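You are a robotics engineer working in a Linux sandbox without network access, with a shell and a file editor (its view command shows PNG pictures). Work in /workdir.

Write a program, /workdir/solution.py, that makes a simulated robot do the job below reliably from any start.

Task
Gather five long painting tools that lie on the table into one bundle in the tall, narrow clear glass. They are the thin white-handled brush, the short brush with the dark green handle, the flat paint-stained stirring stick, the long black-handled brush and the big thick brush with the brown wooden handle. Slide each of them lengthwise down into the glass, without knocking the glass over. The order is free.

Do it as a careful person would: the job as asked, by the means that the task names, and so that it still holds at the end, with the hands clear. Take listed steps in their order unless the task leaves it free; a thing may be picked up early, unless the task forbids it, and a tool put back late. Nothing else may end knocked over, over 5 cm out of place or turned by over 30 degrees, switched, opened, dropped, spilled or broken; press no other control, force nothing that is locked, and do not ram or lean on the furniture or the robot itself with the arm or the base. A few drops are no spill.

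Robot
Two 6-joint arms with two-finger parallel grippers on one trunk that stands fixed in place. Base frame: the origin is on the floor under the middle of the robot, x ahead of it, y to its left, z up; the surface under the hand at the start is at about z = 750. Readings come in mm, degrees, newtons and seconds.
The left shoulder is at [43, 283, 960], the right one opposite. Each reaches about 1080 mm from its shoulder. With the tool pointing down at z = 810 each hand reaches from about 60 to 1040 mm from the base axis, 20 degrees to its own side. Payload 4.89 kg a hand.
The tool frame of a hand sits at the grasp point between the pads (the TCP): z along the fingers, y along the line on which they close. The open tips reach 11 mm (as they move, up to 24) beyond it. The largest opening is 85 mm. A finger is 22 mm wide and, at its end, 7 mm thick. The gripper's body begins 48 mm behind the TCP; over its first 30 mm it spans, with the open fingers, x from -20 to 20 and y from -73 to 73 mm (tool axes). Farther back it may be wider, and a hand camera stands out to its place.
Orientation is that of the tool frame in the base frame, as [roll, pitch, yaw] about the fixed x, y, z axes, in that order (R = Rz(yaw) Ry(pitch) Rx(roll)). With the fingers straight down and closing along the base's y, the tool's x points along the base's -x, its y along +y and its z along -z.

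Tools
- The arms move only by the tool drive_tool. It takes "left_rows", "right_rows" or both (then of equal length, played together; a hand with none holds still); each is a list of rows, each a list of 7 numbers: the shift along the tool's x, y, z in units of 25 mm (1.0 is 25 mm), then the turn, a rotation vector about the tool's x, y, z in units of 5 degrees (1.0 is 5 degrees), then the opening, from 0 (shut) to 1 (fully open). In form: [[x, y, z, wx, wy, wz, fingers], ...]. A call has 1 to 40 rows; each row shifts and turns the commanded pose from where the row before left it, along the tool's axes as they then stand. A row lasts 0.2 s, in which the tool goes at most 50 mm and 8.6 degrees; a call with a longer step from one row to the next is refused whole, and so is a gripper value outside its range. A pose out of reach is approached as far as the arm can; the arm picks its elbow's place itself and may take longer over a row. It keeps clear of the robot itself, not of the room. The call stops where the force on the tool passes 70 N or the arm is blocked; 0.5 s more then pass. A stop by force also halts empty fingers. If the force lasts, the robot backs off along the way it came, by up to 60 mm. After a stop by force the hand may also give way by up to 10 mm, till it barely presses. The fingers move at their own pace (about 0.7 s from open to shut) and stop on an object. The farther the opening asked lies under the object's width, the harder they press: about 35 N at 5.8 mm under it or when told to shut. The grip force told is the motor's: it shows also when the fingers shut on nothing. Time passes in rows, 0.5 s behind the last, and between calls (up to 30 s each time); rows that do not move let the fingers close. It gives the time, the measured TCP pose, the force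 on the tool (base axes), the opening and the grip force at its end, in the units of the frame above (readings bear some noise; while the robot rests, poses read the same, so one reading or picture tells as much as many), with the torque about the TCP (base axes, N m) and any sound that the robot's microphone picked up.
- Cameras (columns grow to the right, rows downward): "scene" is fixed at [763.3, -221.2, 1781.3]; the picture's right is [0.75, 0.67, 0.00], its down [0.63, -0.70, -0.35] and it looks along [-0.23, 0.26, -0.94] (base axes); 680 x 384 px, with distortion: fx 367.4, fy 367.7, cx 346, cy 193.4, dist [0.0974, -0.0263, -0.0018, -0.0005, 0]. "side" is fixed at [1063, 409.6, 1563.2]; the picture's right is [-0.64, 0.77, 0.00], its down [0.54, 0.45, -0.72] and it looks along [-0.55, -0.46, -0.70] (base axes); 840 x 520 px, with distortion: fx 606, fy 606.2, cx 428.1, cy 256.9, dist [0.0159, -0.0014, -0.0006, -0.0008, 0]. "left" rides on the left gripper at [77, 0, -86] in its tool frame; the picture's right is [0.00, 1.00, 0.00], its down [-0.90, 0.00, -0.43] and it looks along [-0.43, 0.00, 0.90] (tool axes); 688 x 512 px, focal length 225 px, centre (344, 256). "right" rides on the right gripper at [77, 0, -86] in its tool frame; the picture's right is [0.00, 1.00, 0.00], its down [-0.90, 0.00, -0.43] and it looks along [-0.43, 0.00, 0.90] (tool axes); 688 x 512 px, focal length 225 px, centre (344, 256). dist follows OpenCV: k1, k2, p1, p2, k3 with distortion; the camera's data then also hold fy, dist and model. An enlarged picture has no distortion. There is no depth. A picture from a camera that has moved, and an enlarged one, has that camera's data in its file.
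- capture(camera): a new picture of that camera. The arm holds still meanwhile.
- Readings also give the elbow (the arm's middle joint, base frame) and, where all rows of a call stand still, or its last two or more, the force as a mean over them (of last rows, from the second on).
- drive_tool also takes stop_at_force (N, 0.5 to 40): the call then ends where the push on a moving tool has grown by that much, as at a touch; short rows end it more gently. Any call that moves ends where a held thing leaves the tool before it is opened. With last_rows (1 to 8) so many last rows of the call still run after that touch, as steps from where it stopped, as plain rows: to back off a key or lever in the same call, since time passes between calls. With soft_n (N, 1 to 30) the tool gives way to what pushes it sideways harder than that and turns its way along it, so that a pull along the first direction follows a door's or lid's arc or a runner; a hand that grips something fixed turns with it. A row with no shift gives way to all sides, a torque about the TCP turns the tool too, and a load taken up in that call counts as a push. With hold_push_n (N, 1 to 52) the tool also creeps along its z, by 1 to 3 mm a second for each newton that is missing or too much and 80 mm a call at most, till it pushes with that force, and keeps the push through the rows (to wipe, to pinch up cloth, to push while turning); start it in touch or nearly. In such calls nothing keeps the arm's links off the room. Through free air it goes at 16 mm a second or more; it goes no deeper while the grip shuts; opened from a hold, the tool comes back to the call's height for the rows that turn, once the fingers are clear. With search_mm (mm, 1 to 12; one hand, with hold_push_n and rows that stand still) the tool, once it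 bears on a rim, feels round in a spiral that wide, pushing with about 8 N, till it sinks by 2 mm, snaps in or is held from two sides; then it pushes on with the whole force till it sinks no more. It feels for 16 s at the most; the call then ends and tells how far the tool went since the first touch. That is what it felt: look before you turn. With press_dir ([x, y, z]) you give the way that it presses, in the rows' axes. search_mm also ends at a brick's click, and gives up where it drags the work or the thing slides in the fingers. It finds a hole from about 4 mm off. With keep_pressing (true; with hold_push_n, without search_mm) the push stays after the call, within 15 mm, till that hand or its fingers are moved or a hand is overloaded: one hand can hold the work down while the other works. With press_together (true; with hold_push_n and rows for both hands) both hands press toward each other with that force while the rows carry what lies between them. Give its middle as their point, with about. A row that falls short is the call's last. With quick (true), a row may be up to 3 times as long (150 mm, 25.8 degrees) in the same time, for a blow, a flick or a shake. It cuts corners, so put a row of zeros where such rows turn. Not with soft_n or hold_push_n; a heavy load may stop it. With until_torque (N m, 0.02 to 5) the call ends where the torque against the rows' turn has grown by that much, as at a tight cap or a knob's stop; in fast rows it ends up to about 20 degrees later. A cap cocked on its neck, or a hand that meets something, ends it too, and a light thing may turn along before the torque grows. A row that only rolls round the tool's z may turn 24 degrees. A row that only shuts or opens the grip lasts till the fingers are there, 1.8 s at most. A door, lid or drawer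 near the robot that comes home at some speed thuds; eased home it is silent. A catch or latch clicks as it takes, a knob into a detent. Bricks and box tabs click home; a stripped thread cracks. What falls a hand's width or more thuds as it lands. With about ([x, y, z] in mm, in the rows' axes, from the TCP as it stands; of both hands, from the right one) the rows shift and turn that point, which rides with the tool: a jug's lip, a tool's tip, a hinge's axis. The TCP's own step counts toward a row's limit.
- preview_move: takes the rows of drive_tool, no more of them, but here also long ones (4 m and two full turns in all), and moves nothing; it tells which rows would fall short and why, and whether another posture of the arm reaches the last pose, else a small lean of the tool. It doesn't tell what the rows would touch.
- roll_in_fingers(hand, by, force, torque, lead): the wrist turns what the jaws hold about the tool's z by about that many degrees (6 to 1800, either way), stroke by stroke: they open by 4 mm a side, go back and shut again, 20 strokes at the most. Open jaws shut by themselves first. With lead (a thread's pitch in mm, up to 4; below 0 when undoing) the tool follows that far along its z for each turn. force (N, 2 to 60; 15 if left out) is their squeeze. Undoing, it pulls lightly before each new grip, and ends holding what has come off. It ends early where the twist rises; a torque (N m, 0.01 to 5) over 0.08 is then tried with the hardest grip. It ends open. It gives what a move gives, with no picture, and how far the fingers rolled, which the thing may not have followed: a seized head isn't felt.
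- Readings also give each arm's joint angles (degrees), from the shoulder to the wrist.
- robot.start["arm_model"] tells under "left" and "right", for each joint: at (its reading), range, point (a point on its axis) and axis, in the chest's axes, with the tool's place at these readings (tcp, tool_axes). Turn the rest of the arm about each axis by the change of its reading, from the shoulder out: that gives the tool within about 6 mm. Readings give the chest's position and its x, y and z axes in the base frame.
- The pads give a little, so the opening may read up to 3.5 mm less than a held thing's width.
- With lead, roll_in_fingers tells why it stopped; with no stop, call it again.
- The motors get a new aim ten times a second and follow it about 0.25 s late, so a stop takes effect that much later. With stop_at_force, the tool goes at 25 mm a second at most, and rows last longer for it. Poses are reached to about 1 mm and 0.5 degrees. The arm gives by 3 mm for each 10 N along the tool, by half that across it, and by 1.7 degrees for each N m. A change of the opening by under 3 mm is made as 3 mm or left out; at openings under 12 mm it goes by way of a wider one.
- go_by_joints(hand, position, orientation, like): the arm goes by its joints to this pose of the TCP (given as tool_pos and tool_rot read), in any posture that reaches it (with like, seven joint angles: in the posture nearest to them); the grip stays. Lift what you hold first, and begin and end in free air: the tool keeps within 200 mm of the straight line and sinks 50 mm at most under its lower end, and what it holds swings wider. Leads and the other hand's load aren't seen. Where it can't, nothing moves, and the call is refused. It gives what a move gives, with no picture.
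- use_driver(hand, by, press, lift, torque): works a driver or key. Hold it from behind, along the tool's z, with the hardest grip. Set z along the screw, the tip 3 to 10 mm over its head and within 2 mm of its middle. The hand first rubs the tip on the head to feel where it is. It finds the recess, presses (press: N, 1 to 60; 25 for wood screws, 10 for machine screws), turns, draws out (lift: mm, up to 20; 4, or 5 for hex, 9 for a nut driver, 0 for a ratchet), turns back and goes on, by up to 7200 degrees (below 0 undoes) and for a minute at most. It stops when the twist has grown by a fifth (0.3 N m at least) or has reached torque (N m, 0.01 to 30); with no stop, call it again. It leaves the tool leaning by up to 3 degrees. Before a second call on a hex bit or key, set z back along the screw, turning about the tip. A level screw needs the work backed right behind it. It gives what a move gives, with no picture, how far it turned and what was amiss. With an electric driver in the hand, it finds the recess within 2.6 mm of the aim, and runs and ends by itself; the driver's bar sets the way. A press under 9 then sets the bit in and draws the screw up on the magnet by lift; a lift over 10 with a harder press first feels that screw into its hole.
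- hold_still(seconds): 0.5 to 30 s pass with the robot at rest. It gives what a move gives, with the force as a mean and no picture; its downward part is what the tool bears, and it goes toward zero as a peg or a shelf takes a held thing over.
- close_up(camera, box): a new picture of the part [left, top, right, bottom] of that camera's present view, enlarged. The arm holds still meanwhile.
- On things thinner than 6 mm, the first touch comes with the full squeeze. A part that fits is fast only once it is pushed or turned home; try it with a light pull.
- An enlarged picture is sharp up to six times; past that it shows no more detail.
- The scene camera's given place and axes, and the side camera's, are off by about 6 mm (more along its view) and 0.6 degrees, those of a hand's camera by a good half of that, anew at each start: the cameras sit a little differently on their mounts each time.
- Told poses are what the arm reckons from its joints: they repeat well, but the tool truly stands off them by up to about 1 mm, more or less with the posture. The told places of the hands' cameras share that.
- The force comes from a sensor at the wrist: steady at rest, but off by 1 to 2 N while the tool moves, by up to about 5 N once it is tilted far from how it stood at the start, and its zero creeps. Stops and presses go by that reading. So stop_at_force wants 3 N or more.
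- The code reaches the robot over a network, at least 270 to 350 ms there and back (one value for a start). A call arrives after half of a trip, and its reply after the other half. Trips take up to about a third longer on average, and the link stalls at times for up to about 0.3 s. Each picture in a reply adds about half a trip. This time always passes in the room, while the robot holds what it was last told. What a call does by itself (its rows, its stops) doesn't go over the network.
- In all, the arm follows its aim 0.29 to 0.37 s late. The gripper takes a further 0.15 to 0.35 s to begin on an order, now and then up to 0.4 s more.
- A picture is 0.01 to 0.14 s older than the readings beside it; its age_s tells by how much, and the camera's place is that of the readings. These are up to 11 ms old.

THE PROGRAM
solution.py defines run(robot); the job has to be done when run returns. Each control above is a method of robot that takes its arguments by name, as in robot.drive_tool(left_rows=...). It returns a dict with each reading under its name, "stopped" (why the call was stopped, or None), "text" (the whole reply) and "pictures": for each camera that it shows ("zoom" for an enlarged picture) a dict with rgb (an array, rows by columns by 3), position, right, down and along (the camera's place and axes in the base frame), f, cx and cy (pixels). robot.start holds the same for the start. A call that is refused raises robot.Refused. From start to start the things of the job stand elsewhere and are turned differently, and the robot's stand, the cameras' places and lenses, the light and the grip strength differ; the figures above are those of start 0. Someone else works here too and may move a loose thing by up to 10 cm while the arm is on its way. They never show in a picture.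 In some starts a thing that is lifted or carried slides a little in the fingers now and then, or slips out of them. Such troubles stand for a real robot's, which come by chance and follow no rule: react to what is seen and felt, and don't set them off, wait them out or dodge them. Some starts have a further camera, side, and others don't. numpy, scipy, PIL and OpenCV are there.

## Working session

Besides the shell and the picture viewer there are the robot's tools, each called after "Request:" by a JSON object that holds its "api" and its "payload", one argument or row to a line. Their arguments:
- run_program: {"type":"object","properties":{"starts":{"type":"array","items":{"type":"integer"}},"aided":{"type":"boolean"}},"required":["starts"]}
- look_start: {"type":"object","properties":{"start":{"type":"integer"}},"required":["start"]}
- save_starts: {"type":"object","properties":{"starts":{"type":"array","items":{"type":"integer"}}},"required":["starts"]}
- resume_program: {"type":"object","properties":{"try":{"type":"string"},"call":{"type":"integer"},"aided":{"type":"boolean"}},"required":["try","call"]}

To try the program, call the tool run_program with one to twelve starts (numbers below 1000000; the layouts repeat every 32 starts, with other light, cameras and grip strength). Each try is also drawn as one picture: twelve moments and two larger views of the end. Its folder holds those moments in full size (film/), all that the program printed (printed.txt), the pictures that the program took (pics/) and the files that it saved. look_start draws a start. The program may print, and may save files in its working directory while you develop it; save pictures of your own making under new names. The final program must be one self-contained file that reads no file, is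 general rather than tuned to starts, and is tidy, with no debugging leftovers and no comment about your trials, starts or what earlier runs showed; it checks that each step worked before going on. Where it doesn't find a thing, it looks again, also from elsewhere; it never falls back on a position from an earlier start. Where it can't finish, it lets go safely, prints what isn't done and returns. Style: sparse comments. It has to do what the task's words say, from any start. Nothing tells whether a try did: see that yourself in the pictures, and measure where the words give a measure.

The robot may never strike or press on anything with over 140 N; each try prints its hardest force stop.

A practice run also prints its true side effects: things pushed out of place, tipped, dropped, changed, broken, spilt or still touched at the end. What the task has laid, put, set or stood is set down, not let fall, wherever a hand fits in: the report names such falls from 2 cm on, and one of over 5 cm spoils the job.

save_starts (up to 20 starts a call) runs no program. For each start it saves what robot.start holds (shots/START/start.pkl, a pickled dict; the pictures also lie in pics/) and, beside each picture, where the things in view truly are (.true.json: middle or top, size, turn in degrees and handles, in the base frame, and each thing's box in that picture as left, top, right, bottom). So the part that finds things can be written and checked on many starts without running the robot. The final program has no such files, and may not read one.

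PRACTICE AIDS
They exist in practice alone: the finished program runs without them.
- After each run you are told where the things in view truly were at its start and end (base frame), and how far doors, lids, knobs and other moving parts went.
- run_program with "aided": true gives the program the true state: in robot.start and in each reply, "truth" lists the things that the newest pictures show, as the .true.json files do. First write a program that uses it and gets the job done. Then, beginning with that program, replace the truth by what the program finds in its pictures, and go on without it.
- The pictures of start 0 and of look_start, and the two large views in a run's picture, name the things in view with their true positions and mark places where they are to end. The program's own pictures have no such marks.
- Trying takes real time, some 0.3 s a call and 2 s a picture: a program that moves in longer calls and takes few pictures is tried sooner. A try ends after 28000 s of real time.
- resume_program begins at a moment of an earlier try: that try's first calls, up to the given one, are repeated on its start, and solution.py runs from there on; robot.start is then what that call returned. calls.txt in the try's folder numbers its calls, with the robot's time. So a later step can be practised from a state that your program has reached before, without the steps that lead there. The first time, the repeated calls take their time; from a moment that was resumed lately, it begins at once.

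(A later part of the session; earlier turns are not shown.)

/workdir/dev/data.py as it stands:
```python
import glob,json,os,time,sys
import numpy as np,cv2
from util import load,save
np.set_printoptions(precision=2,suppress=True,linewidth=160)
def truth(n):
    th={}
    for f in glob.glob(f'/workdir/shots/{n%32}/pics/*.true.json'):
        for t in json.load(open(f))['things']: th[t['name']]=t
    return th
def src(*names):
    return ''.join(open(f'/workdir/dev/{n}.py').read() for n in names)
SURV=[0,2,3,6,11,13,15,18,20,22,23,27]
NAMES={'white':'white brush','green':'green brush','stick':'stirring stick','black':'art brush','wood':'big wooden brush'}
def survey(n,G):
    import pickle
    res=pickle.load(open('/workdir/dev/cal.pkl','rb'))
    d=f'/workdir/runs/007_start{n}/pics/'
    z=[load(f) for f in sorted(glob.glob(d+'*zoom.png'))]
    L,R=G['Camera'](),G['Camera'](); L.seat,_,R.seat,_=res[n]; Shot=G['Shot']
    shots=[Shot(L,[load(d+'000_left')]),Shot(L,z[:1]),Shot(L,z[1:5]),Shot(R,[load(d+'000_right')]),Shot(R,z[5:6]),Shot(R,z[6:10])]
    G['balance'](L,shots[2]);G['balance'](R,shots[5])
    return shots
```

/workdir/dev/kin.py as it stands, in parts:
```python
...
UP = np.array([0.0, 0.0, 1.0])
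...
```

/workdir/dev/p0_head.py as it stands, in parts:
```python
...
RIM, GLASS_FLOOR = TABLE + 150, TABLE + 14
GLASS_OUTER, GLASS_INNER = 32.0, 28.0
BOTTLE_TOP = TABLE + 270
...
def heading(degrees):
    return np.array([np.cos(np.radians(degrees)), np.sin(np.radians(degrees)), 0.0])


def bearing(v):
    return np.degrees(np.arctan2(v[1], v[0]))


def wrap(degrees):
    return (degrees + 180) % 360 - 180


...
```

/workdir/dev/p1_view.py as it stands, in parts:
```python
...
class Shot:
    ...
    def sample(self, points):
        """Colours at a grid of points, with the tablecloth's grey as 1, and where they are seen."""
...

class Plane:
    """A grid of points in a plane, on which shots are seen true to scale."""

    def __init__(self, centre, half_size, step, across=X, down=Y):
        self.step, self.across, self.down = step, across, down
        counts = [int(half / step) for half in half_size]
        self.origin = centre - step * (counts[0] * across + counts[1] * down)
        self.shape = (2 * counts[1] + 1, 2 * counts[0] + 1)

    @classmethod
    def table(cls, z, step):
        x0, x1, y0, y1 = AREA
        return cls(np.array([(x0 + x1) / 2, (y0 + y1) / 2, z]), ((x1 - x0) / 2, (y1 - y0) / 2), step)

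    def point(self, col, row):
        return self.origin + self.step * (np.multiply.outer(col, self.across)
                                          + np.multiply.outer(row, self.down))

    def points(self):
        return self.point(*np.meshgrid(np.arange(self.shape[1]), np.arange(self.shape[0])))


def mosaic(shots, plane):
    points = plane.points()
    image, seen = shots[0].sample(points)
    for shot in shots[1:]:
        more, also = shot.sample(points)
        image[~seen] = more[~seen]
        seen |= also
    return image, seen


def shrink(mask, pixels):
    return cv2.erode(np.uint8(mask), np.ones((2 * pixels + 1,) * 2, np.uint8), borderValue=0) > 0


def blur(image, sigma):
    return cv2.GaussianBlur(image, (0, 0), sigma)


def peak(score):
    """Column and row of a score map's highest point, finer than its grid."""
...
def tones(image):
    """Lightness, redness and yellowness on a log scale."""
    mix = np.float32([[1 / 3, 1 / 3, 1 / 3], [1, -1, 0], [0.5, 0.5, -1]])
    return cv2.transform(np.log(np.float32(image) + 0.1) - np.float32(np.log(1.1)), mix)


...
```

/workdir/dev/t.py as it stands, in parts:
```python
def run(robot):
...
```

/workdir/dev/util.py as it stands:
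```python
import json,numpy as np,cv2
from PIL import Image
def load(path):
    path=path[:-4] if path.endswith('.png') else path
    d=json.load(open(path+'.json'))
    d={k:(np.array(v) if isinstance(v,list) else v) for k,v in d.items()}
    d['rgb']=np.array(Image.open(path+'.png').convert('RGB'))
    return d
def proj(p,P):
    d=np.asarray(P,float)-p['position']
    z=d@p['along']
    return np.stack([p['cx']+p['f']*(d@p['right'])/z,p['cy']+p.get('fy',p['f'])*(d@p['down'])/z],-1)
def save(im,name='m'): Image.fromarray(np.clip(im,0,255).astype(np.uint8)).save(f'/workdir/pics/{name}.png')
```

View /workdir/pics/m.png

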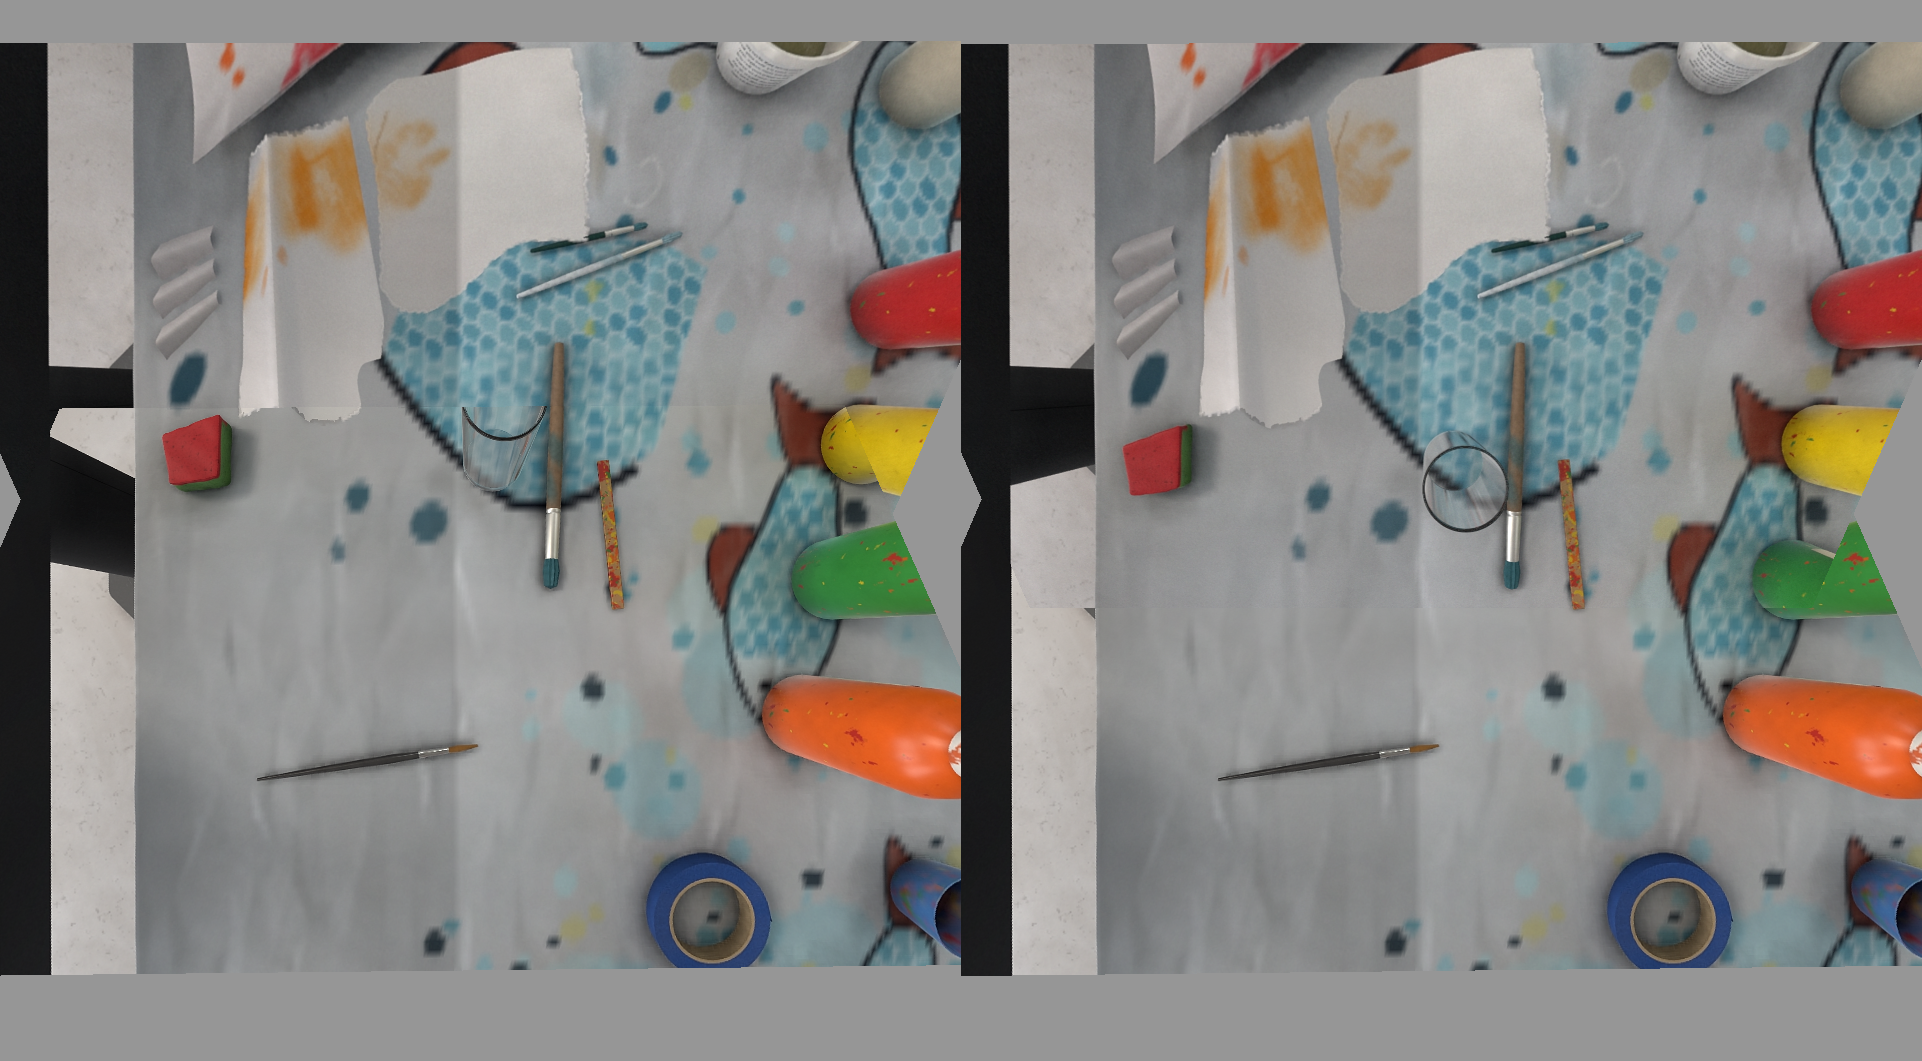

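```bash
cd /workdir/dev; python - <<'E'
s=open('p1_view.py').read()
a=s.index('class Plane:'); b=s.index('def mosaic')
s=s[:a]+'''class Plane:
    """A grid of points in a plane, on which shots are seen true to scale."""

    def __init__(self, centre, half_size, step, across=X, down=Y):
        self.centre, self.half_size, self.across, self.down = centre, np.array(half_size), across, down
        counts = np.int32(self.half_size / step)
        self.pixel = np.column_stack([across, down]) * step
        self.origin = centre - self.pixel @ counts
        self.size = tuple(int(n) for n in 2 * counts + 1)

    @classmethod
    def table(cls, z, step):
        x0, x1, y0, y1 = AREA
        return cls(np.array([(x0 + x1) / 2, (y0 + y1) / 2, z]), ((x1 - x0) / 2, (y1 - y0) / 2), step)

    def point(self, col, row):
        return self.origin + np.stack([col, row], axis=-1) @ self.pixel.T

    def points(self):
        return self.point(*np.meshgrid(*map(np.arange, self.size)))

    def turned(self, degrees, step):
        c, s, _ = heading(degrees)
        return Plane(self.centre, np.abs([[c, s], [s, c]]) @ self.half_size, step,
                     c * self.across + s * self.down, c * self.down - s * self.across)

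    def redraw(self, image, source):
        matrix = np.linalg.pinv(source.pixel) @ np.column_stack([self.pixel, self.origin - source.origin])
        return cv2.warpAffine(image, matrix, self.size, flags=cv2.INTER_LINEAR | cv2.WARP_INVERSE_MAP)


'''+s[b:]
open('p1_view.py','w').write(s)
E
cat > p2_find.py <<'E'


# ---------------------------------------------------------------- finding things

Part = namedtuple("Part", "length width tone")
Kind = namedtuple("Kind", "name length height grips parts")
Sighting = namedtuple("Sighting", "score foot axis")

METAL = (-0.03, 0.01, 0.05)
# Parts run from the foot of the handle to the head; grips are distances from the foot.
KINDS = [
    Kind("green brush", 122, 3, (106, 100), (
        Part(76, 5.5, (-1.05, -0.39, -0.14)), Part(30, 6, METAL), Part(16, 6, (-0.52, -0.31, -0.2)))),
    Kind("stirring stick", 150, 3, (138, 125, 112), (
        Part(150, 12, (-0.42, 0.38, 0.6)),)),
    Kind("white brush", 179, 3, (150, 135, 120), (
        Part(40, 5.5, (0.05, -0.02, -0.01)), Part(72, 7, (0, -0.04, -0.03)), Part(44, 6.6, METAL),
        Part(23, 6, (-0.26, -0.16, -0.11)))),
    Kind("black brush", 225, 5, (180, 165, 150, 135), (
        Part(72, 3.7, (-0.68, 0.03, 0.03)), Part(93, 7.5, (-0.85, 0.03, 0.03)), Part(31, 6.5, METAL),
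        Part(29, 5, (-0.68, 0.31, 0.63)))),
    Kind("big wooden brush", 247, 6, (200, 180, 160, 140), (
        Part(84, 11, (-0.44, 0.18, 0.29)), Part(84, 14, (-0.49, 0.05, 0.15)), Part(51, 13.5, METAL),
        Part(28, 15, (-0.7, -0.41, -0.26)))),
]
UNSEEN, FOUND = 0.2, 0.33


def likeness(tone, wanted):
    spread = np.float32([0.5, *(0.13 + 0.35 * np.abs(wanted[1:]))])
    return np.exp(-0.5 * (((tone - np.float32(wanted)) / spread) ** 2).sum(axis=2))


def stripe(tone, gap):
    """How clearly each pixel differs from both pixels that lie `gap` rows away."""
    change = cv2.subtract(tone, np.roll(tone, gap, axis=0))
    above = cv2.transform(change * change, np.ones((1, 3), np.float32))
    least = cv2.sqrt(cv2.min(above, np.roll(above, -gap, axis=0)))
    return least / (least + 0.1)


def match(kind, image, seen, plane, angles, step):
    """The best place and direction of a tool in a plane's image."""
    tone = blur(tones(image), 0.7)
    seen = np.float32(shrink(seen, 3))
    alike = [likeness(tone, part.tone) * seen for part in kind.parts]
    ends = np.int32(np.cumsum([0, 12] + [part.length for part in kind.parts] + [12]) / step[0] + 0.5)
    best = Sighting(0.0, plane.centre, plane.across)
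    for angle in angles:
        view = plane.turned(angle, step)
        count = view.size[0] - ends[-1]
        if count < 1:
            continue
        smooth = cv2.blur(view.redraw(tone, plane), (int(10 / step[0]) | 1, 1))
        hidden = UNSEEN * (1 - view.redraw(seen, plane))
        gaps = [int((part.width / 2 + 1.3) / step[1] + 0.5) for part in kind.parts]
        stripes = {gap: stripe(smooth, gap) for gap in set(gaps)}
        sums = [np.cumsum(view.redraw(a, plane) * stripes[gap] + hidden, axis=1) for a, gap in zip(alike, gaps)]
        spans = [s[:, b:b + count] - s[:, a:a + count] for s, a, b in zip([sums[0], *sums, sums[-1]], ends, ends[1:])]
        score = blur(sum(spans[1:-1]) - spans[0] - spans[-1], 1) * step[0] / kind.length
        if score.max() > best.score:
            col, row = peak(score)
            best = Sighting(score.max(), view.point(col + ends[1] + 0.5, row), view.across)
    return best


def refine(kind, shots, guess, normal=UP, shift=12, swing=3):
    middle = guess.foot + guess.axis * kind.length / 2
    half_size = (kind.length / 2 + 14 + shift, 12 + shift + kind.length / 2 * np.sin(np.radians(swing)))
    plane = Plane(middle, half_size, 0.5, guess.axis, np.cross(normal, guess.axis))
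    return match(kind, *mosaic(shots, plane), plane, np.arange(-swing, swing + 0.1, 0.3), (1, 0.5))


def search(kind, shots, plane):
    rough = match(kind, *mosaic(shots, plane), plane, np.arange(0, 360, 2), (4, 1.3))
    return max((refine(kind, [shot], rough) for shot in shots), key=lambda found: found.score)
E
cat > t_find.py <<'E'
from data import *
exec(src('p0_head','p1_view','p2_find'))
KN=dict(zip([k.name for k in KINDS],['green brush','stirring stick','white brush','art brush','big wooden brush']))
for n in (map(int,sys.argv[1:]) if sys.argv[1:] else SURV):
    sh=survey(n,globals()); T=truth(n); t0=time.time(); out=[]
    for k in KINDS:
        t=T[KN[k.name]]; b=heading(t['yaw'])
        f=search(k,[sh[5],sh[2]],Plane.table(TABLE+k.height,1))
        e=f.foot+f.axis*k.length/2-t['centre']
        out.append('%s %.2f (%.1f %.1f %.1f)'%(k.name[:5],f.score,e@b,e@np.cross(UP,b),wrap(bearing(f.axis)-t['yaw'])))
    print(n,*out,round(time.time()-t0),flush=True)
E
python t_find.py 0 22
```

```text
0 green 0.62 (1.5 0.9 0.1) stirr 0.63 (-0.2 -1.6 179.7) white 0.74 (1.7 1.0 0.4) black 0.71 (-0.2 -0.0 0.1) big w 0.70 (-0.9 0.2 0.3) 52
22 green 0.62 (-0.7 0.3 -0.1) stirr 0.57 (0.3 -0.6 0.3) white 0.74 (-0.1 -0.1 0.1) black 0.67 (0.9 0.0 0.1) big w 0.67 (0.5 0.4 0.0) 53
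```

```bash
cd /workdir/dev; cat > t_prof.py <<'E'
from data import *
exec(src('p0_head','p1_view','p2_find'))
import cProfile,pstats
sh=survey(0,globals())
cProfile.run('search(KINDS[3],[sh[5],sh[2]],Plane.table(755,1))','/tmp/prof')
pstats.Stats('/tmp/prof').sort_stats('tottime').print_stats(12)
E
python t_prof.py | tail -20
```

```text
         128724 function calls in 12.805 seconds

   Ordered by: internal time
   List reduced from 196 to 12 due to restriction <12>

   ncalls  tottime  percall  cumtime  percall filename:lineno(function)
     1332    5.397    0.004    5.397    0.004 {warpAffine}
        3    1.392    0.464   11.805    3.935 <string>:270(match)
      891    0.849    0.001    0.849    0.001 {method 'cumsum' of 'numpy.ndarray' objects}
      708    0.637    0.001    2.316    0.003 <string>:262(stripe)
      708    0.582    0.001    0.582    0.001 {subtract}
        4    0.451    0.113    0.830    0.208 <string>:87(sample)
      222    0.450    0.002    0.450    0.002 {blur}
      711    0.229    0.000    0.229    0.000 {transform}
       16    0.202    0.013    0.202    0.013 {remap}
      222    0.196    0.001    0.196    0.001 {built-in method builtins.sum}
```

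```bash
cd /workdir/dev; python - <<'E'
s=open('p2_find.py').read()
a=s.index('def match('); b=s.index('def refine')
s=s[:a]+'''def match(kind, image, seen, plane, angles, step):
    """The best place and direction of a tool in a plane's image."""
    tone = blur(tones(image), 0.7)
    seen = np.float32(shrink(seen, 3))
    layers = np.dstack([tone, seen] + [likeness(tone, part.tone) * seen for part in kind.parts])
    ends = np.int32(np.cumsum([0, 12] + [part.length for part in kind.parts] + [12]) / step[0] + 0.5)
    gaps = [int((part.width / 2 + 1.3) / step[1] + 0.5) for part in kind.parts]
    best = Sighting(0.0, plane.centre, plane.across)
    for angle in angles:
        view = plane.turned(angle, step)
        count = view.size[0] - ends[-1]
        if count < 1:
            continue
        turned = cv2.split(view.redraw(layers, plane))
        smooth = cv2.blur(cv2.merge(turned[:3]), (int(10 / step[0]) | 1, 1))
        hidden = UNSEEN * (1 - turned[3])
        stripes = {gap: stripe(smooth, gap) for gap in set(gaps)}
        sums = [np.cumsum(alike * stripes[gap] + hidden, axis=1) for alike, gap in zip(turned[4:], gaps)]
        spans = [s[:, b:b + count] - s[:, a:a + count] for s, a, b in zip([sums[0], *sums, sums[-1]], ends, ends[1:])]
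        score = blur(sum(spans[1:-1]) - spans[0] - spans[-1], 0.8) * step[0] / kind.length
        if score.max() > best.score:
            col, row = peak(score)
            best = Sighting(score.max(), view.point(col + ends[1] + 0.5, row), view.across)
    return best


'''+s[b:]
s=s.replace("np.arange(0, 360, 2), (4, 1.3))","np.arange(0, 360, 2.5), (5, 1.4))")
open('p2_find.py','w').write(s)
E
python t_prof.py | tail -20|head -8
cat > t_find.py <<'E'
from data import *
exec(src('p0_head','p1_view','p2_find'))
cv2.setNumThreads(1)
KN=dict(zip([k.name for k in KINDS],['green brush','stirring stick','white brush','art brush','big wooden brush']))
for n in (map(int,sys.argv[1:]) if sys.argv[1:] else SURV):
    sh=survey(n,globals()); T=truth(n); t0=time.time(); out=[]
    for k in KINDS:
        t=T[KN[k.name]]; b=heading(t['yaw'])
        pl=Plane.table(TABLE+k.height,1)
        im,seen=mosaic([sh[5],sh[2]],pl)
        r=match(k,im,seen,pl,np.arange(0,360,2.5),(5,1.4))
        f=max((refine(k,[s],r) for s in (sh[5],sh[2])),key=lambda f:f.score)
        e=f.foot+f.axis*k.length/2-t['centre']
        d=pl.points()-t['centre']; m=(abs(d@b)<k.length/2+5)&(abs(d@np.cross(UP,b))<12)
        im2=cv2.inpaint(np.uint8(np.clip(im*128,0,255)),np.uint8(m),3,cv2.INPAINT_TELEA)/128
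        r2=match(k,im2,seen,pl,np.arange(0,360,2.5),(5,1.4))
        out.append('%s %.2f/%.2f [%.2f @%d,%d] (%.1f %.1f %.1f)'%(k.name[:3],r.score,f.score,r2.score,*(r2.foot+r2.axis*k.length/2)[:2],e@b,e@np.cross(UP,b),(wrap(bearing(f.axis)-t['yaw'])+90)%180-90))
    print(n,*out,round(time.time()-t0),flush=True)
E
python t_find.py 0 2 3 6 11 13 > /tmp/a.txt & python t_find.py 15 18 20 22 23 27 > /tmp/b.txt; wait; cat /tmp/a.txt /tmp/b.txt
```

```text
         44973 function calls in 7.331 seconds

   Ordered by: internal time
   List reduced from 198 to 12 due to restriction <12>

   ncalls  tottime  percall  cumtime  percall filename:lineno(function)
      186    1.929    0.010    1.929    0.010 {warpAffine}
        3    0.838    0.279    6.301    2.100 <string>:270(match)
0 gre 0.53/0.63 [0.35 @549,-35] (1.4 0.9 0.2) sti 0.58/0.63 [0.52 @984,246] (-0.2 -1.6 -0.4) whi 0.61/0.74 [0.44 @565,0] (1.7 1.0 0.4) bla 0.59/0.73 [0.38 @581,12] (-0.2 -0.1 0.2) big 0.62/0.71 [0.32 @427,-359] (-0.9 0.1 0.2) 63
2 gre 0.52/0.64 [0.33 @994,-187] (1.5 1.3 0.2) sti 0.58/0.64 [0.52 @991,305] (0.1 -0.5 0.5) whi 0.61/0.76 [0.43 @554,35] (1.8 1.3 0.4) bla 0.59/0.68 [0.41 @568,-370] (-1.2 -2.0 0.1) big 0.58/0.62 [0.32 @445,407] (0.2 -0.6 1.1) 60
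3 gre 0.53/0.63 [0.33 @580,8] (-1.0 0.1 -0.4) sti 0.58/0.63 [0.51 @989,243] (-2.1 -0.8 0.0) whi 0.58/0.75 [0.45 @493,301] (-0.5 -0.5 0.1) bla 0.62/0.71 [0.41 @576,7] (-1.1 -0.9 -0.3) big 0.61/0.67 [0.35 @500,283] (0.2 -1.3 -0.1) 64
6 gre 0.56/0.63 [0.35 @938,482] (-2.0 -1.8 -0.1) sti 0.55/0.64 [0.45 @921,185] (1.5 0.1 -0.4) whi 0.57/0.74 [0.47 @500,52] (-1.3 -2.2 -0.2) bla 0.56/0.66 [0.39 @548,52] (-2.9 0.7 -0.6) big 0.60/0.65 [0.34 @344,311] (-1.8 0.6 -0.5) 67
11 gre 0.54/0.64 [0.33 @1008,509] (2.0 2.4 0.5) sti 0.54/0.62 [0.47 @922,188] (1.3 -1.6 0.6) whi 0.59/0.74 [0.44 @476,21] (2.1 2.3 0.4) bla 0.56/0.68 [0.39 @522,-47] (0.3 -3.7 0.5) big 0.59/0.65 [0.32 @303,84] (1.0 0.7 0.3) 67
13 gre 0.52/0.63 [0.34 @1040,-298] (-0.3 1.4 0.2) sti 0.58/0.66 [0.49 @1031,303] (-0.2 -2.0 0.0) whi 0.60/0.76 [0.45 @896,1] (-0.2 1.3 0.4) bla 0.58/0.72 [0.39 @628,59] (-0.3 0.8 -0.8) big 0.57/0.63 [0.33 @388,255] (-1.2 -0.1 -0.0) 66
15 gre 0.52/0.62 [0.33 @534,7] (0.2 -0.9 -0.1) sti 0.53/0.60 [0.51 @993,301] (-1.5 -1.1 -0.3) whi 0.59/0.74 [0.44 @542,23] (1.0 -1.0 0.1) bla 0.57/0.64 [0.41 @579,58] (-0.2 2.1 -0.3) big 0.55/0.69 [0.32 @392,-279] (0.3 1.0 -0.2) 65
18 gre 0.51/0.62 [0.34 @1039,-290] (0.9 1.0 0.2) sti 0.58/0.65 [0.48 @1029,302] (-0.1 -0.2 0.0) whi 0.60/0.75 [0.46 @604,37] (1.0 0.9 0.4) bla 0.59/0.68 [0.39 @843,93] (-0.2 0.9 -0.9) big 0.55/0.62 [0.33 @503,282] (0.0 -0.3 0.9) 58
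20 gre 0.52/0.62 [0.32 @735,60] (-2.0 -0.9 -0.1) sti 0.57/0.64 [0.48 @1016,241] (0.3 -1.3 0.0) whi 0.58/0.74 [0.42 @886,-45] (-1.2 -1.5 0.1) bla 0.52/0.65 [0.41 @175,-260] (-0.1 1.4 -0.7) big 0.54/0.59 [0.33 @634,-20] (-0.6 2.7 -0.1) 63
22 gre 0.53/0.63 [0.33 @993,-235] (-0.7 0.4 -0.1) sti 0.53/0.57 [0.52 @985,243] (0.4 -0.6 0.4) whi 0.59/0.74 [0.43 @514,326] (-0.2 -0.1 -0.2) bla 0.54/0.67 [0.36 @178,-302] (1.0 0.1 0.2) big 0.59/0.68 [0.34 @488,322] (0.5 0.4 -0.1) 64
23 gre 0.52/0.63 [0.33 @941,-238] (-0.1 0.8 0.2) sti 0.60/0.67 [0.49 @930,245] (-1.6 -2.7 -0.1) whi 0.60/0.74 [0.39 @502,-13] (0.1 0.3 0.4) bla 0.58/0.65 [0.40 @178,366] (0.4 3.0 0.2) big 0.55/0.67 [0.35 @369,-357] (0.8 -0.0 -0.1) 65
27 gre 0.51/0.62 [0.32 @652,32] (-1.0 2.9 0.2) sti 0.57/0.64 [0.50 @1016,245] (0.3 0.4 0.1) whi 0.59/0.75 [0.45 @601,-14] (-1.0 2.2 0.4) bla 0.62/0.71 [0.40 @178,206] (0.0 -0.6 0.5) big 0.54/0.62 [0.35 @989,-35] (-1.5 0.5 0.1) 64
```

```bash
cd /workdir/dev; python - <<'E'
s=open('p2_find.py').read()
a=s.index('def stripe('); b=s.index('def match')
s=s[:a]+'''def stripe(tone, gap):
    """How far each pixel stands out, in the same way, from the two that lie `gap` rows away."""
    above = cv2.subtract(tone, np.roll(tone, gap, axis=0))
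    below = -np.roll(above, -gap, axis=0)
    dot = lambda a, b: cv2.transform(a * b, np.ones((1, 3), np.float32))
    return np.maximum(dot(above, below), 0) / cv2.sqrt(np.maximum(dot(above, above), dot(below, below)) + 1e-6)


'''+s[b:]
s=s.replace('''        sums = [np.cumsum(alike * stripes[gap] + hidden, axis=1) for alike, gap in zip(turned[4:], gaps)]
''','''        sums = [np.cumsum(alike * stripes[gap] / (stripes[gap] + faint) + hidden, axis=1)
                for alike, gap, faint in zip(turned[4:], gaps, faints)]
''').replace('''    best = Sighting(0.0''','''    faints = [0.08 + 0.15 * float(np.linalg.norm(part.tone)) for part in kind.parts]
    best = Sighting(0.0''')
open('p2_find.py','w').write(s)
s=open('t_find.py').read()
s=s.replace("        out.append(","        f2=match(k,*(lambda p:(p.redraw(np.float32(im2),pl),p.redraw(np.float32(seen),pl)>.99,p))(Plane(r2.foot+r2.axis*k.length/2,(k.length/2+26,30),.5,r2.axis,np.cross(UP,r2.axis))),np.arange(-3,3.1,.3),(1,.5))\n        out.append(").replace("[%.2f @","[%.2f/%.2f @").replace("r2.score,","r2.score,f2.score,").replace(" (%.1f %.1f %.1f)","").replace(",e@b,e@np.cross(UP,b),(wrap(bearing(f.axis)-t['yaw'])+90)%180-90","")
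open('t_find.py','w').write(s)
E
python t_find.py 0 2 3 6 > /tmp/a.txt & python t_find.py 15 20 22 27 > /tmp/b.txt; wait; cat /tmp/a.txt /tmp/b.txt
```

```text
0 gre 0.37/0.52 [0.23/0.25 @1002,-403] sti 0.46/0.56 [0.33/0.36 @376,-179] whi 0.57/0.75 [0.20/0.22 @406,-433] bla 0.45/0.61 [0.19/0.20 @1080,66] big 0.51/0.61 [0.29/0.33 @470,74] 72
2 gre 0.37/0.53 [0.22/0.27 @744,-127] sti 0.48/0.56 [0.33/0.36 @380,-151] whi 0.58/0.76 [0.21/0.26 @714,124] bla 0.40/0.53 [0.21/0.21 @579,-385] big 0.46/0.53 [0.27/0.32 @409,387] 75
3 gre 0.38/0.53 [0.23/0.25 @1001,-408] sti 0.45/0.55 [0.33/0.37 @377,-185] whi 0.52/0.76 [0.20/0.25 @991,-399] bla 0.46/0.60 [0.19/0.20 @1069,59] big 0.49/0.61 [0.31/0.34 @500,284] 79
6 gre 0.40/0.51 [0.23/0.28 @1008,524] sti 0.40/0.55 [0.34/0.38 @324,-247] whi 0.52/0.74 [0.23/0.23 @861,550] bla 0.38/0.55 [0.21/0.20 @846,567] big 0.32/0.51 [0.30/0.33 @344,311] 78
15 gre 0.38/0.52 [0.21/0.25 @740,-128] sti 0.41/0.53 [0.33/0.35 @376,-130] whi 0.53/0.75 [0.20/0.21 @708,-457] bla 0.40/0.53 [0.20/0.21 @467,-472] big 0.44/0.62 [0.25/0.30 @312,262] 75
20 gre 0.38/0.51 [0.21/0.24 @1036,531] sti 0.47/0.56 [0.33/0.36 @426,-199] whi 0.54/0.75 [0.20/0.21 @752,-422] bla 0.36/0.50 [0.19/0.20 @1078,56] big 0.38/0.48 [0.29/0.32 @636,-22] 79
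22 gre 0.38/0.53 [0.23/0.26 @999,-404] sti 0.42/0.49 [0.34/0.37 @378,-190] whi 0.53/0.75 [0.21/0.25 @994,-399] bla 0.35/0.41 [0.20/0.20 @1136,100] big 0.49/0.60 [0.31/0.33 @488,322] 79
27 gre 0.38/0.52 [0.21/0.26 @790,-174] sti 0.45/0.56 [0.32/0.35 @429,-198] whi 0.54/0.75 [0.28/0.39 @801,45] bla 0.43/0.59 [0.20/0.20 @1069,-395] big 0.39/0.52 [0.31/0.37 @546,95] 78
```

```bash
cd /workdir/dev; cat > t_fine.py <<'E'
from data import *
code=src('p0_head','p1_view','p2_find')
exec(code)
KN=dict(zip([k.name for k in KINDS],['green brush','stirring stick','white brush','art brush','big wooden brush']))
S={n:survey(n,globals()) for n in SURV}
for gap,f0,f1 in((1.3,.08,.15),(2,.08,.15),(2.6,.08,.15),(2,.1,.1),(2,.15,.08)):
    exec(src('p2_find').replace('+ 1.3)','+ %g)'%gap).replace('0.08 + 0.15','%g + %g'%(f0,f1)))
    out=[]
    for k in KINDS:
        sc=[];er=[];fs=[]
        for n in SURV:
            sh=S[n];t=truth(n)[KN[k.name]]; b=heading(t['yaw'])
            g=Sighting(0,np.array(t['centre'])-b*k.length/2,b)
            f=max((refine(k,[s],g,shift=5,swing=1.5) for s in (sh[5],sh[2])),key=lambda f:f.score)
            sc.append(f.score); e=f.foot+f.axis*k.length/2-t['centre']; er.append([e@b,e@np.cross(UP,b),wrap(bearing(f.axis)-t['yaw'])])
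            if k.name[:3]=='big':
                t=truth(n)['art brush']; b=heading(t['yaw']); g=Sighting(0,np.array(t['centre'])-b*k.length/2,b)
                fs.append(max(refine(k,[s],g,shift=15,swing=1.5).score for s in (sh[5],sh[2])))
        out.append('%s %.2f %.2f %s %s %s'%(k.name[:3],min(sc),np.median(sc),np.mean(er,0).round(1),np.std(er,0).round(1),'%.2f'%max(fs) if fs else ''))
    print(gap,f0,f1,*out,sep='\n   ')
E
python t_fine.py
```

```text
1.3
   0.08
   0.15
   gre 0.51 0.53 [-0.   0.7 -0. ] [1.3 1.3 0.1] 
   sti 0.50 0.56 [-0.2 -0.8  0.1] [1.1 0.8 0.3] 
   whi 0.74 0.75 [0.3 0.4 0.2] [1.2 1.4 0.2] 
   bla 0.46 0.55 [-0.6  0.3 -0.1] [1.  1.5 0.7] 
   big 0.47 0.55 [-0.4  0.4  0.1] [0.8 0.9 0.3] 0.35
2
   0.08
   0.15
   gre 0.53 0.54 [-0.   0.9 -0.1] [1.3 1.3 0.2] 
   sti 0.51 0.57 [-0.1 -1.   0. ] [1.1 0.9 0.3] 
   whi 0.74 0.75 [0.3 0.6 0.1] [1.2 1.3 0.1] 
   bla 0.56 0.63 [-0.3  0.1 -0.1] [0.9 1.6 0.5] 
   big 0.49 0.57 [-0.3  0.5  0.2] [0.9 0.9 0.4] 0.35
2.6
   0.08
   0.15
   gre 0.53 0.54 [-0.   0.9 -0.2] [1.3 1.3 0.3] 
   sti 0.52 0.58 [-0.2 -1.2 -0.1] [1.1 0.9 0.4] 
   whi 0.74 0.75 [0.4 0.5 0.1] [1.2 1.3 0.1] 
   bla 0.57 0.64 [-0.2  0.1 -0.2] [0.9 1.6 0.6] 
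   big 0.51 0.58 [-0.2  0.5  0.2] [0.9 0.9 0.3] 0.36
2
   0.1
   0.1
   gre 0.54 0.55 [-0.   0.9 -0.2] [1.3 1.3 0.2] 
   sti 0.52 0.58 [-0.1 -1.   0. ] [1.1 0.9 0.3] 
   whi 0.72 0.73 [0.3 0.6 0.2] [1.2 1.4 0.2] 
   bla 0.57 0.64 [-0.3  0.1 -0.1] [0.9 1.6 0.5] 
   big 0.50 0.57 [-0.3  0.5  0.2] [0.8 0.9 0.3] 0.35
2
   0.15
   0.08
   gre 0.51 0.52 [-0.   0.9 -0.1] [1.3 1.3 0.2] 
   sti 0.50 0.56 [-0.1 -1.   0. ] [1.1 0.9 0.3] 
   whi 0.66 0.67 [0.3 0.5 0.2] [1.2 1.4 0.2] 
   bla 0.53 0.61 [-0.3  0.1 -0.1] [0.9 1.6 0.5] 
   big 0.45 0.53 [-0.3  0.5  0.2] [0.8 0.9 0.3] 0.32
```

```bash
cd /workdir/dev; sed -i 's/part.width \/ 2 + 1.3/part.width \/ 2 + 2.3/; s/0.08 + 0.15 \* float/0.1 + 0.1 * float/; s/UNSEEN, FOUND = 0.2, 0.33/UNSEEN, FOUND = 0.2, 0.44/' p2_find.py
cat >> p2_find.py <<'E'


def rim_scores(shot, plane):
    """For each point, how much of a thin dark ring lies round it, and how much of that ring is seen."""
    image, seen = shot.sample(plane.points())
    light, seen = blur(tones(image)[..., 0], 0.6), np.float32(shrink(seen, 5))
    total, share = 0, 0
    for angle in range(0, 360, 10):
        def at(source, radius):
            ring = Plane(plane.centre + radius * heading(angle), plane.half_size, 1)
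            return ring.redraw(source, plane)

        dark = np.maximum(np.minimum(at(light, RIM_RADIUS - 4), at(light, RIM_RADIUS + 4)) - at(light, RIM_RADIUS), 0)
        visible = at(seen, RIM_RADIUS)
        total, share = total + visible * dark / (dark + 0.15) / 36, share + visible / 36
    return total, share


def find_rim(shots, plane):
    scores, shares = zip(*(rim_scores(shot, plane) for shot in shots))
    score = blur(sum(scores), 1) / np.maximum(sum(shares), min(len(shots), 1.5))
    return score.max(), plane.point(*peak(score))
E
sed -i 's/^GLASS_OUTER, GLASS_INNER = 32.0, 28.0/GLASS_OUTER, GLASS_INNER, RIM_RADIUS = 32.0, 28.0, 30.5/' p0_head.py
cat > t_rim.py <<'E'
from data import *
exec(src('p0_head','p1_view','p2_find'))
for n in SURV:
    sh=survey(n,globals()); g=np.array(truth(n)['tall glass']['centre']); t0=time.time()
    pl=Plane.table(RIM,1); out=[]
    far=np.linalg.norm((pl.points()-g)[...,:2],axis=2)>8
    S=[rim_scores(s,pl) for s in sh]
    for (a,b) in S:
        a=blur(a,1)
        out.append('%.2f/%.2f'%(a[~far].max(),a[far].max())+(str((pl.point(*peak(a*~far))-g)[:2].round(1)) if a[~far].max()>.25 else ''))
    sc=blur(sum(a for a,b in S),1)/np.maximum(sum(b for a,b in S),1.5)
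    print(n,*out,'| all %.2f/%.2f'%(sc[~far].max(),sc[far].max()),(pl.point(*peak(sc))-g)[:2].round(1),round(time.time()-t0))
E
python t_rim.py
```

```text
0 0.00/0.17 0.00/0.15 0.64/0.24[-1.1  1.4] 0.00/0.20 0.00/0.22 0.52/0.28[ 0.2 -1.5] | all 0.56/0.19 [-0.6  0.8] 9
2 0.62/0.17[-0.2  2.9] 0.57/0.18[1.1 2.4] 0.66/0.27[1.5 0.2] 0.61/0.17[ 0.1 -1.9] 0.27/0.18[ 1.1 -3.1] 0.01/0.28 | all 0.42/0.19 [0.8 1.1] 9
3 0.00/0.19 0.00/0.15 0.63/0.20[-1.3 -0.2] 0.00/0.19 0.00/0.20 0.23/0.28 | all 0.49/0.19 [-1.5 -0.9] 8
6 0.65/0.22[-2.4  1. ] 0.00/0.14 0.00/0.23 0.65/0.19[-2.6 -1.9] 0.63/0.24[-1.5 -1.2] 0.61/0.28[-1.8  0.1] | all 0.56/0.19 [-2.  -0.6] 8
11 0.54/0.18[0.3 1.1] 0.58/0.17[2.8 0.9] 0.69/0.24[1.1 1.4] 0.68/0.24[ 1.  -2.9] 0.27/0.19[ 1.  -2.8] 0.28/0.29[ 2.2 -1.9] | all 0.44/0.19 [1.4 0.3] 8
13 0.00/0.16 0.37/0.17[-3.1  3.6] 0.64/0.16[-2.4  0.4] 0.00/0.17 0.00/0.18 0.00/0.24 | all 0.53/0.17 [-2.5  0.9] 8
15 0.00/0.18 0.01/0.19 0.58/0.28[-1.3 -0.8] 0.00/0.20 0.00/0.17 0.00/0.27 | all 0.39/0.19 [-1.3 -0.8] 8
18 0.55/0.16[-0.5  2.2] 0.65/0.17[0.6 2.3] 0.66/0.17[0.5 0.9] 0.52/0.17[-1.2 -1.3] 0.28/0.17[ 0.1 -2.3] 0.31/0.20[ 1.2 -1.7] | all 0.46/0.13 [0.1 1.1] 8
20 0.32/0.18[-2.7  0.6] 0.68/0.15[-1.3  1.1] 0.68/0.17[-1.4 -0.8] 0.00/0.16 0.00/0.23 0.00/0.25 | all 0.60/0.17 [-1.6  0.3] 8
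22 0.64/0.20[-1.4  2.4] 0.00/0.15 0.24/0.21 0.26/0.17[-1.8 -2.3] 0.38/0.21[-0.7 -2. ] 0.56/0.29[-0.1 -0.4] | all 0.42/0.19 [-0.7  0.5] 8
23 0.33/0.16[-4.  3.] 0.64/0.16[-1.   0.8] 0.63/0.23[-2.  -1.1] 0.36/0.17[-2.5 -2.8] 0.00/0.18 0.00/0.28 | all 0.41/0.18 [-1.8 -0.7] 8
27 0.00/0.17 0.00/0.15 0.00/0.18 0.00/0.16 0.15/0.20 0.63/0.28[-3.2  2.4] | all 0.48/0.20 [-3.5  2. ] 8
```

```bash
cd /workdir/dev; cat >> p2_find.py <<'E'


def find_bottles(shots):
    """Points of the table over which every shot sees a vivid colour at every height."""
    vivid = views = 0
    for shot, height in product(shots, (10, 30, 50, 70)):
        image, seen = shot.sample(Plane.table(TABLE + height, 4).points())
        vivid += seen & (np.linalg.norm(tones(image)[..., 1:], axis=2) > 0.55)
        views += seen
    solid = np.uint8((vivid > 0.85 * views) & (views >= 3))
    solid = cv2.morphologyEx(solid, cv2.MORPH_OPEN, cv2.getStructuringElement(cv2.MORPH_ELLIPSE, (11, 11)))
    return solid
E
cat > t_bot.py <<'E'
from data import *
exec(src('p0_head','p1_view','p2_find'))
ims=[]
for n in SURV:
    sh=survey(n,globals())
    s=find_bottles(sh)
    pl=Plane.table(TABLE,2)
    im=mosaic([sh[5],sh[2]],pl)[0]*150
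    s=cv2.resize(s,pl.size,interpolation=cv2.INTER_NEAREST)
    im[cv2.morphologyEx(s,cv2.MORPH_GRADIENT,np.ones((3,3)))>0]=(255,0,255)
    ims.append(im[:,250:])
save(np.vstack([np.hstack(ims[:6]),np.hstack(ims[6:])]))
E
python t_bot.py
```

```text
(no output)
```

View /workdir/pics/m.png

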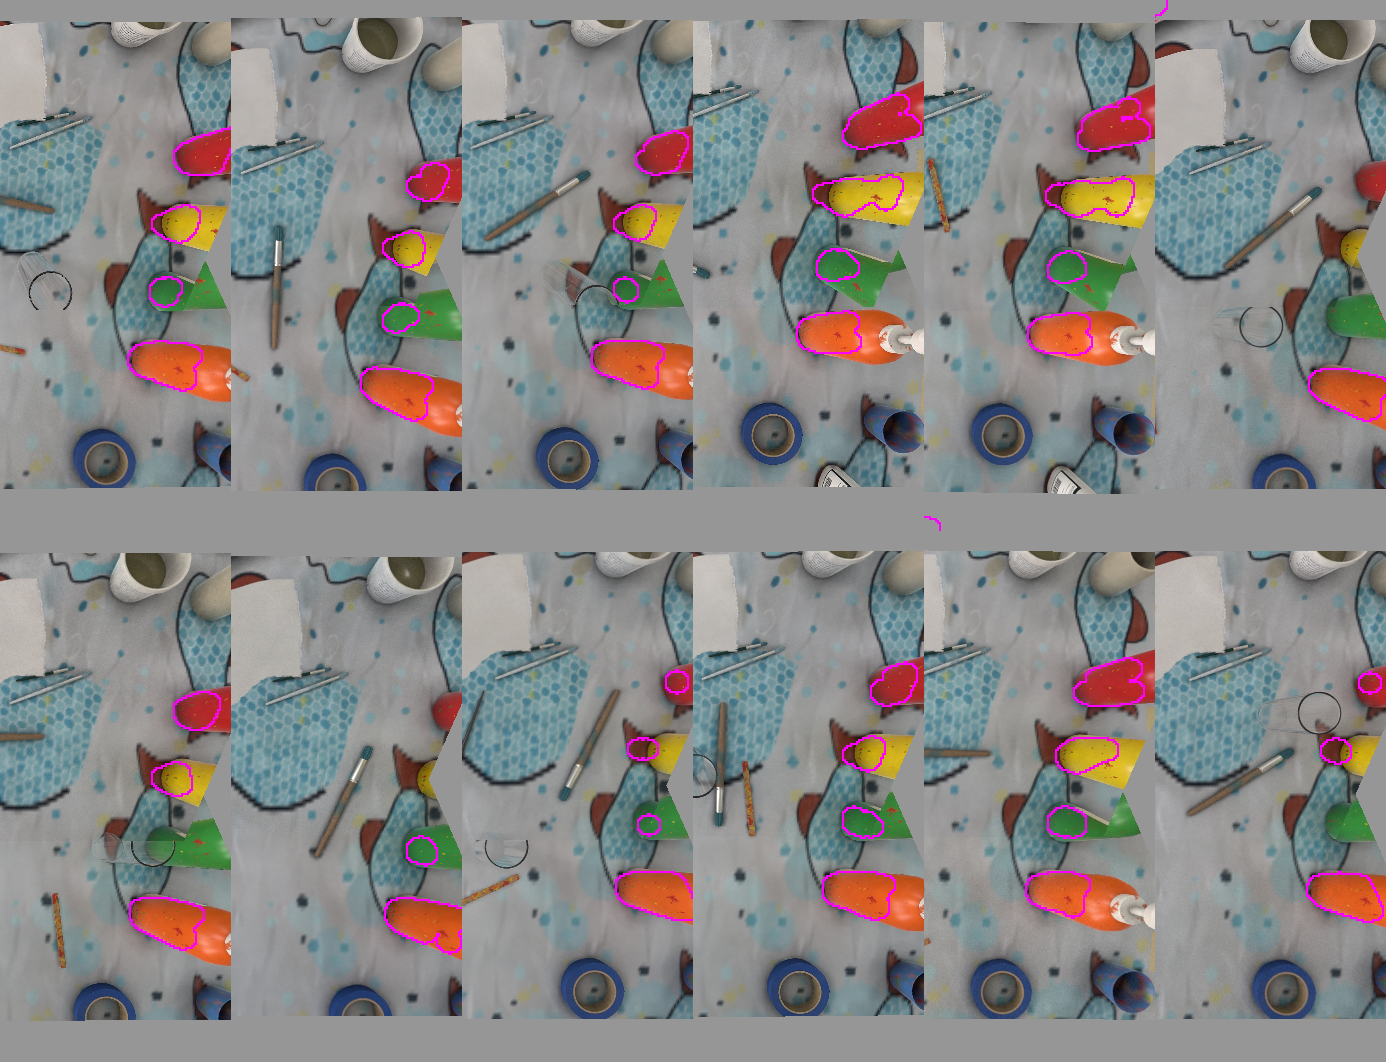

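```bash
cd /workdir/dev; python - <<'E'
import pickle,numpy as np
d=pickle.load(open('/workdir/shots/0/start.pkl','rb'))
print(d['arm_model']['left']['range'], d['left_joint angles'], [k for k in d])
p=d['pictures']['left']; print({k:v for k,v in p.items() if k!='rgb'})
from data import *
for n in range(32):
    T=truth(n); o=np.array(T['green brush']['centre'][:2])-[720,-203] if 'green brush' in T else None
    s=[]
    for k in ('stirring stick','art brush','big wooden brush'):
        t=T[k]; a=np.radians(t['yaw']); b=np.array([np.cos(a),np.sin(a)]); c=np.array(t['centre'][:2])-o; L=t['size'][0]
        s.append('%s>%s'%(np.int32(c-b*L/2),np.int32(c+b*L/2)))
    print(n,o,np.array(T['tall glass']['centre'][:2])-o,*s)
E
```

```text
[[-170.0, 170.0], [-95.0, 112.0], [0.0, 0.0], [2.0, 164.0], [-66.0, 273.0], [-170.0, 170.0], [-175.0, 175.0]] [7.1, -2.7, 0.0, 90.6, 87.9, 90.0, 7.1] ['stopped', 'text', 'time_s', 'left_tool_pos', 'left_tool_rot', 'left_ft_force', 'left_moment', 'left_gripper_width', 'left_finger_force', 'left_joint angles', 'left_elbow', 'right_tool_pos', 'right_tool_rot', 'right_ft_force', 'right_moment', 'right_gripper_width', 'right_finger_force', 'right_joint angles', 'right_elbow', 'chest position', 'chest axes', 'pictures', 'arm_model']
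{'position': array([ 434.5,  229.2, 1243.6]), 'right': array([-3.e-04,  1.e+00,  8.e-04]), 'down': array([ 9.026e-01, -1.000e-04,  4.307e-01]), 'along': array([ 4.307e-01,  8.000e-04, -9.026e-01]), 'f': 225.3, 'cx': 344.0, 'cy': 256.0, 'age_s': 0.044}
0 [0. 0.] [693.  91.] [678 263]>[531 232] [559  15]>[370 138] [734 -19]>[493 -70]
1 [  0. -50.] [514. 266.] [679 132]>[794 229] [386 431]>[371 206] [810  65]>[567 108]
2 [ 0. 50.] [454.  84.] [537 187]>[664 266] [320 281]>[507 406] [714 205]>[723 -41]
3 [0. 0.] [817. 111.] [391 222]>[250 171] [582 215]>[409 360] [675  38]>[882 -96]
4 [0. 0.] [737. 114.] [783 358]>[676 253] [684 148]>[469  83] [579  20]>[822 -22]
5 [ 0. 50.] [708.  47.] [651 195]>[504 168] [415 143]>[450 366] [ 589 -101]>[614 143]
6 [-50. -50.] [613.   2.] [434 146]>[357 275] [304 414]>[497 299] [486  63]>[713 160]
7 [  0. -50.] [572. -79.] [583 143]>[504  16] [304 239]>[451  70] [723 -79]>[744 167]
8 [  0. -50.] [583. 270.] [245 111]>[394 126] [562  15]>[433 200] [840  -8]>[603 -77]
9 [  0. -50.] [795. 119.] [573 409]>[454 318] [553  76]>[484 289] [715 -78]>[476 -19]
10 [  0. -50.] [825. 168.] [715 224]>[720  75] [273 262]>[496 285] [837   5]>[ 618 -109]
11 [-50. -50.] [546. 173.] [688 -73]>[725  71] [277  65]>[430 230] [452  94]>[675 -10]
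12 [0. 0.] [809.  25.] [595 357]>[738 310] [304 264]>[527 287] [ 651 -105]>[538 115]
13 [50. 50.] [725. 156.] [578 377]>[555 228] [360 304]>[309  85] [719  42]>[ 908 -116]
14 [-50. -50.] [573. 109.] [642 235]>[493 250] [435 356]>[435 131] [896 -22]>[ 665 -111]
15 [ 0. 50.] [842. 143.] [738 234]>[753 383] [293 318]>[328  95] [715 -79]>[468 -74]
16 [-50.  50.] [837.  15.] [655 188]>[552 297] [365 140]>[452 347] [715 136]>[ 672 -106]
17 [-50.   0.] [509. 252.] [789 148]>[640 133] [626 -34]>[591 188] [670 -84]>[917 -79]
18 [50. 50.] [454.  54.] [449 200]>[436 349] [262 295]>[317  76] [748 160]>[853 -62]
19 [ 0. 50.] [746. 185.] [751  74]>[604  45] [498 125]>[277 168] [435   5]>[682  14]
20 [50.  0.] [634. 193.] [556 313]>[691 250] [ 625 -121]>[544  89] [ 890 -122]>[777  98]
21 [0. 0.] [489. 174.] [667 217]>[530 156] [334 101]>[399 316] [749 160]>[724 -84]
22 [0. 0.] [622.  20.] [732  19]>[747 168] [383 339]>[606 304] [688 -98]>[679 148]
23 [-50.   0.] [639. 257.] [554 436]>[693 377] [388 433]>[265 244] [810   4]>[563   0]
24 [ 0. 50.] [624. -13.] [681 303]>[704 452] [438 197]>[239 302] [548 180]>[527 -66]
25 [ 50. -50.] [730. 236.] [450 280]>[359 399] [475 143]>[250 146] [ 634 -120]>[731 106]
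26 [-50.  50.] [825. 130.] [585 280]>[598 131] [527 368]>[348 233] [684 -58]>[447  14]
27 [50.  0.] [812. -74.] [514 314]>[409 421] [542   3]>[439 204] [645 124]>[854  -6]
28 [0. 0.] [796. 104.] [694 459]>[643 318] [579 431]>[634 212] [535 -29]>[772 -98]
29 [50. 50.] [517.  57.] [614 427]>[711 312] [527 227]>[752 220] [822 -66]>[763 172]
30 [0. 0.] [728. 269.] [810 171]>[661 190] [569 412]>[518 193] [793 -19]>[550 -58]
31 [0. 0.] [729. 193.] [419  87]>[538  -5] [255 289]>[438 422] [888 -27]>[ 659 -120]
```

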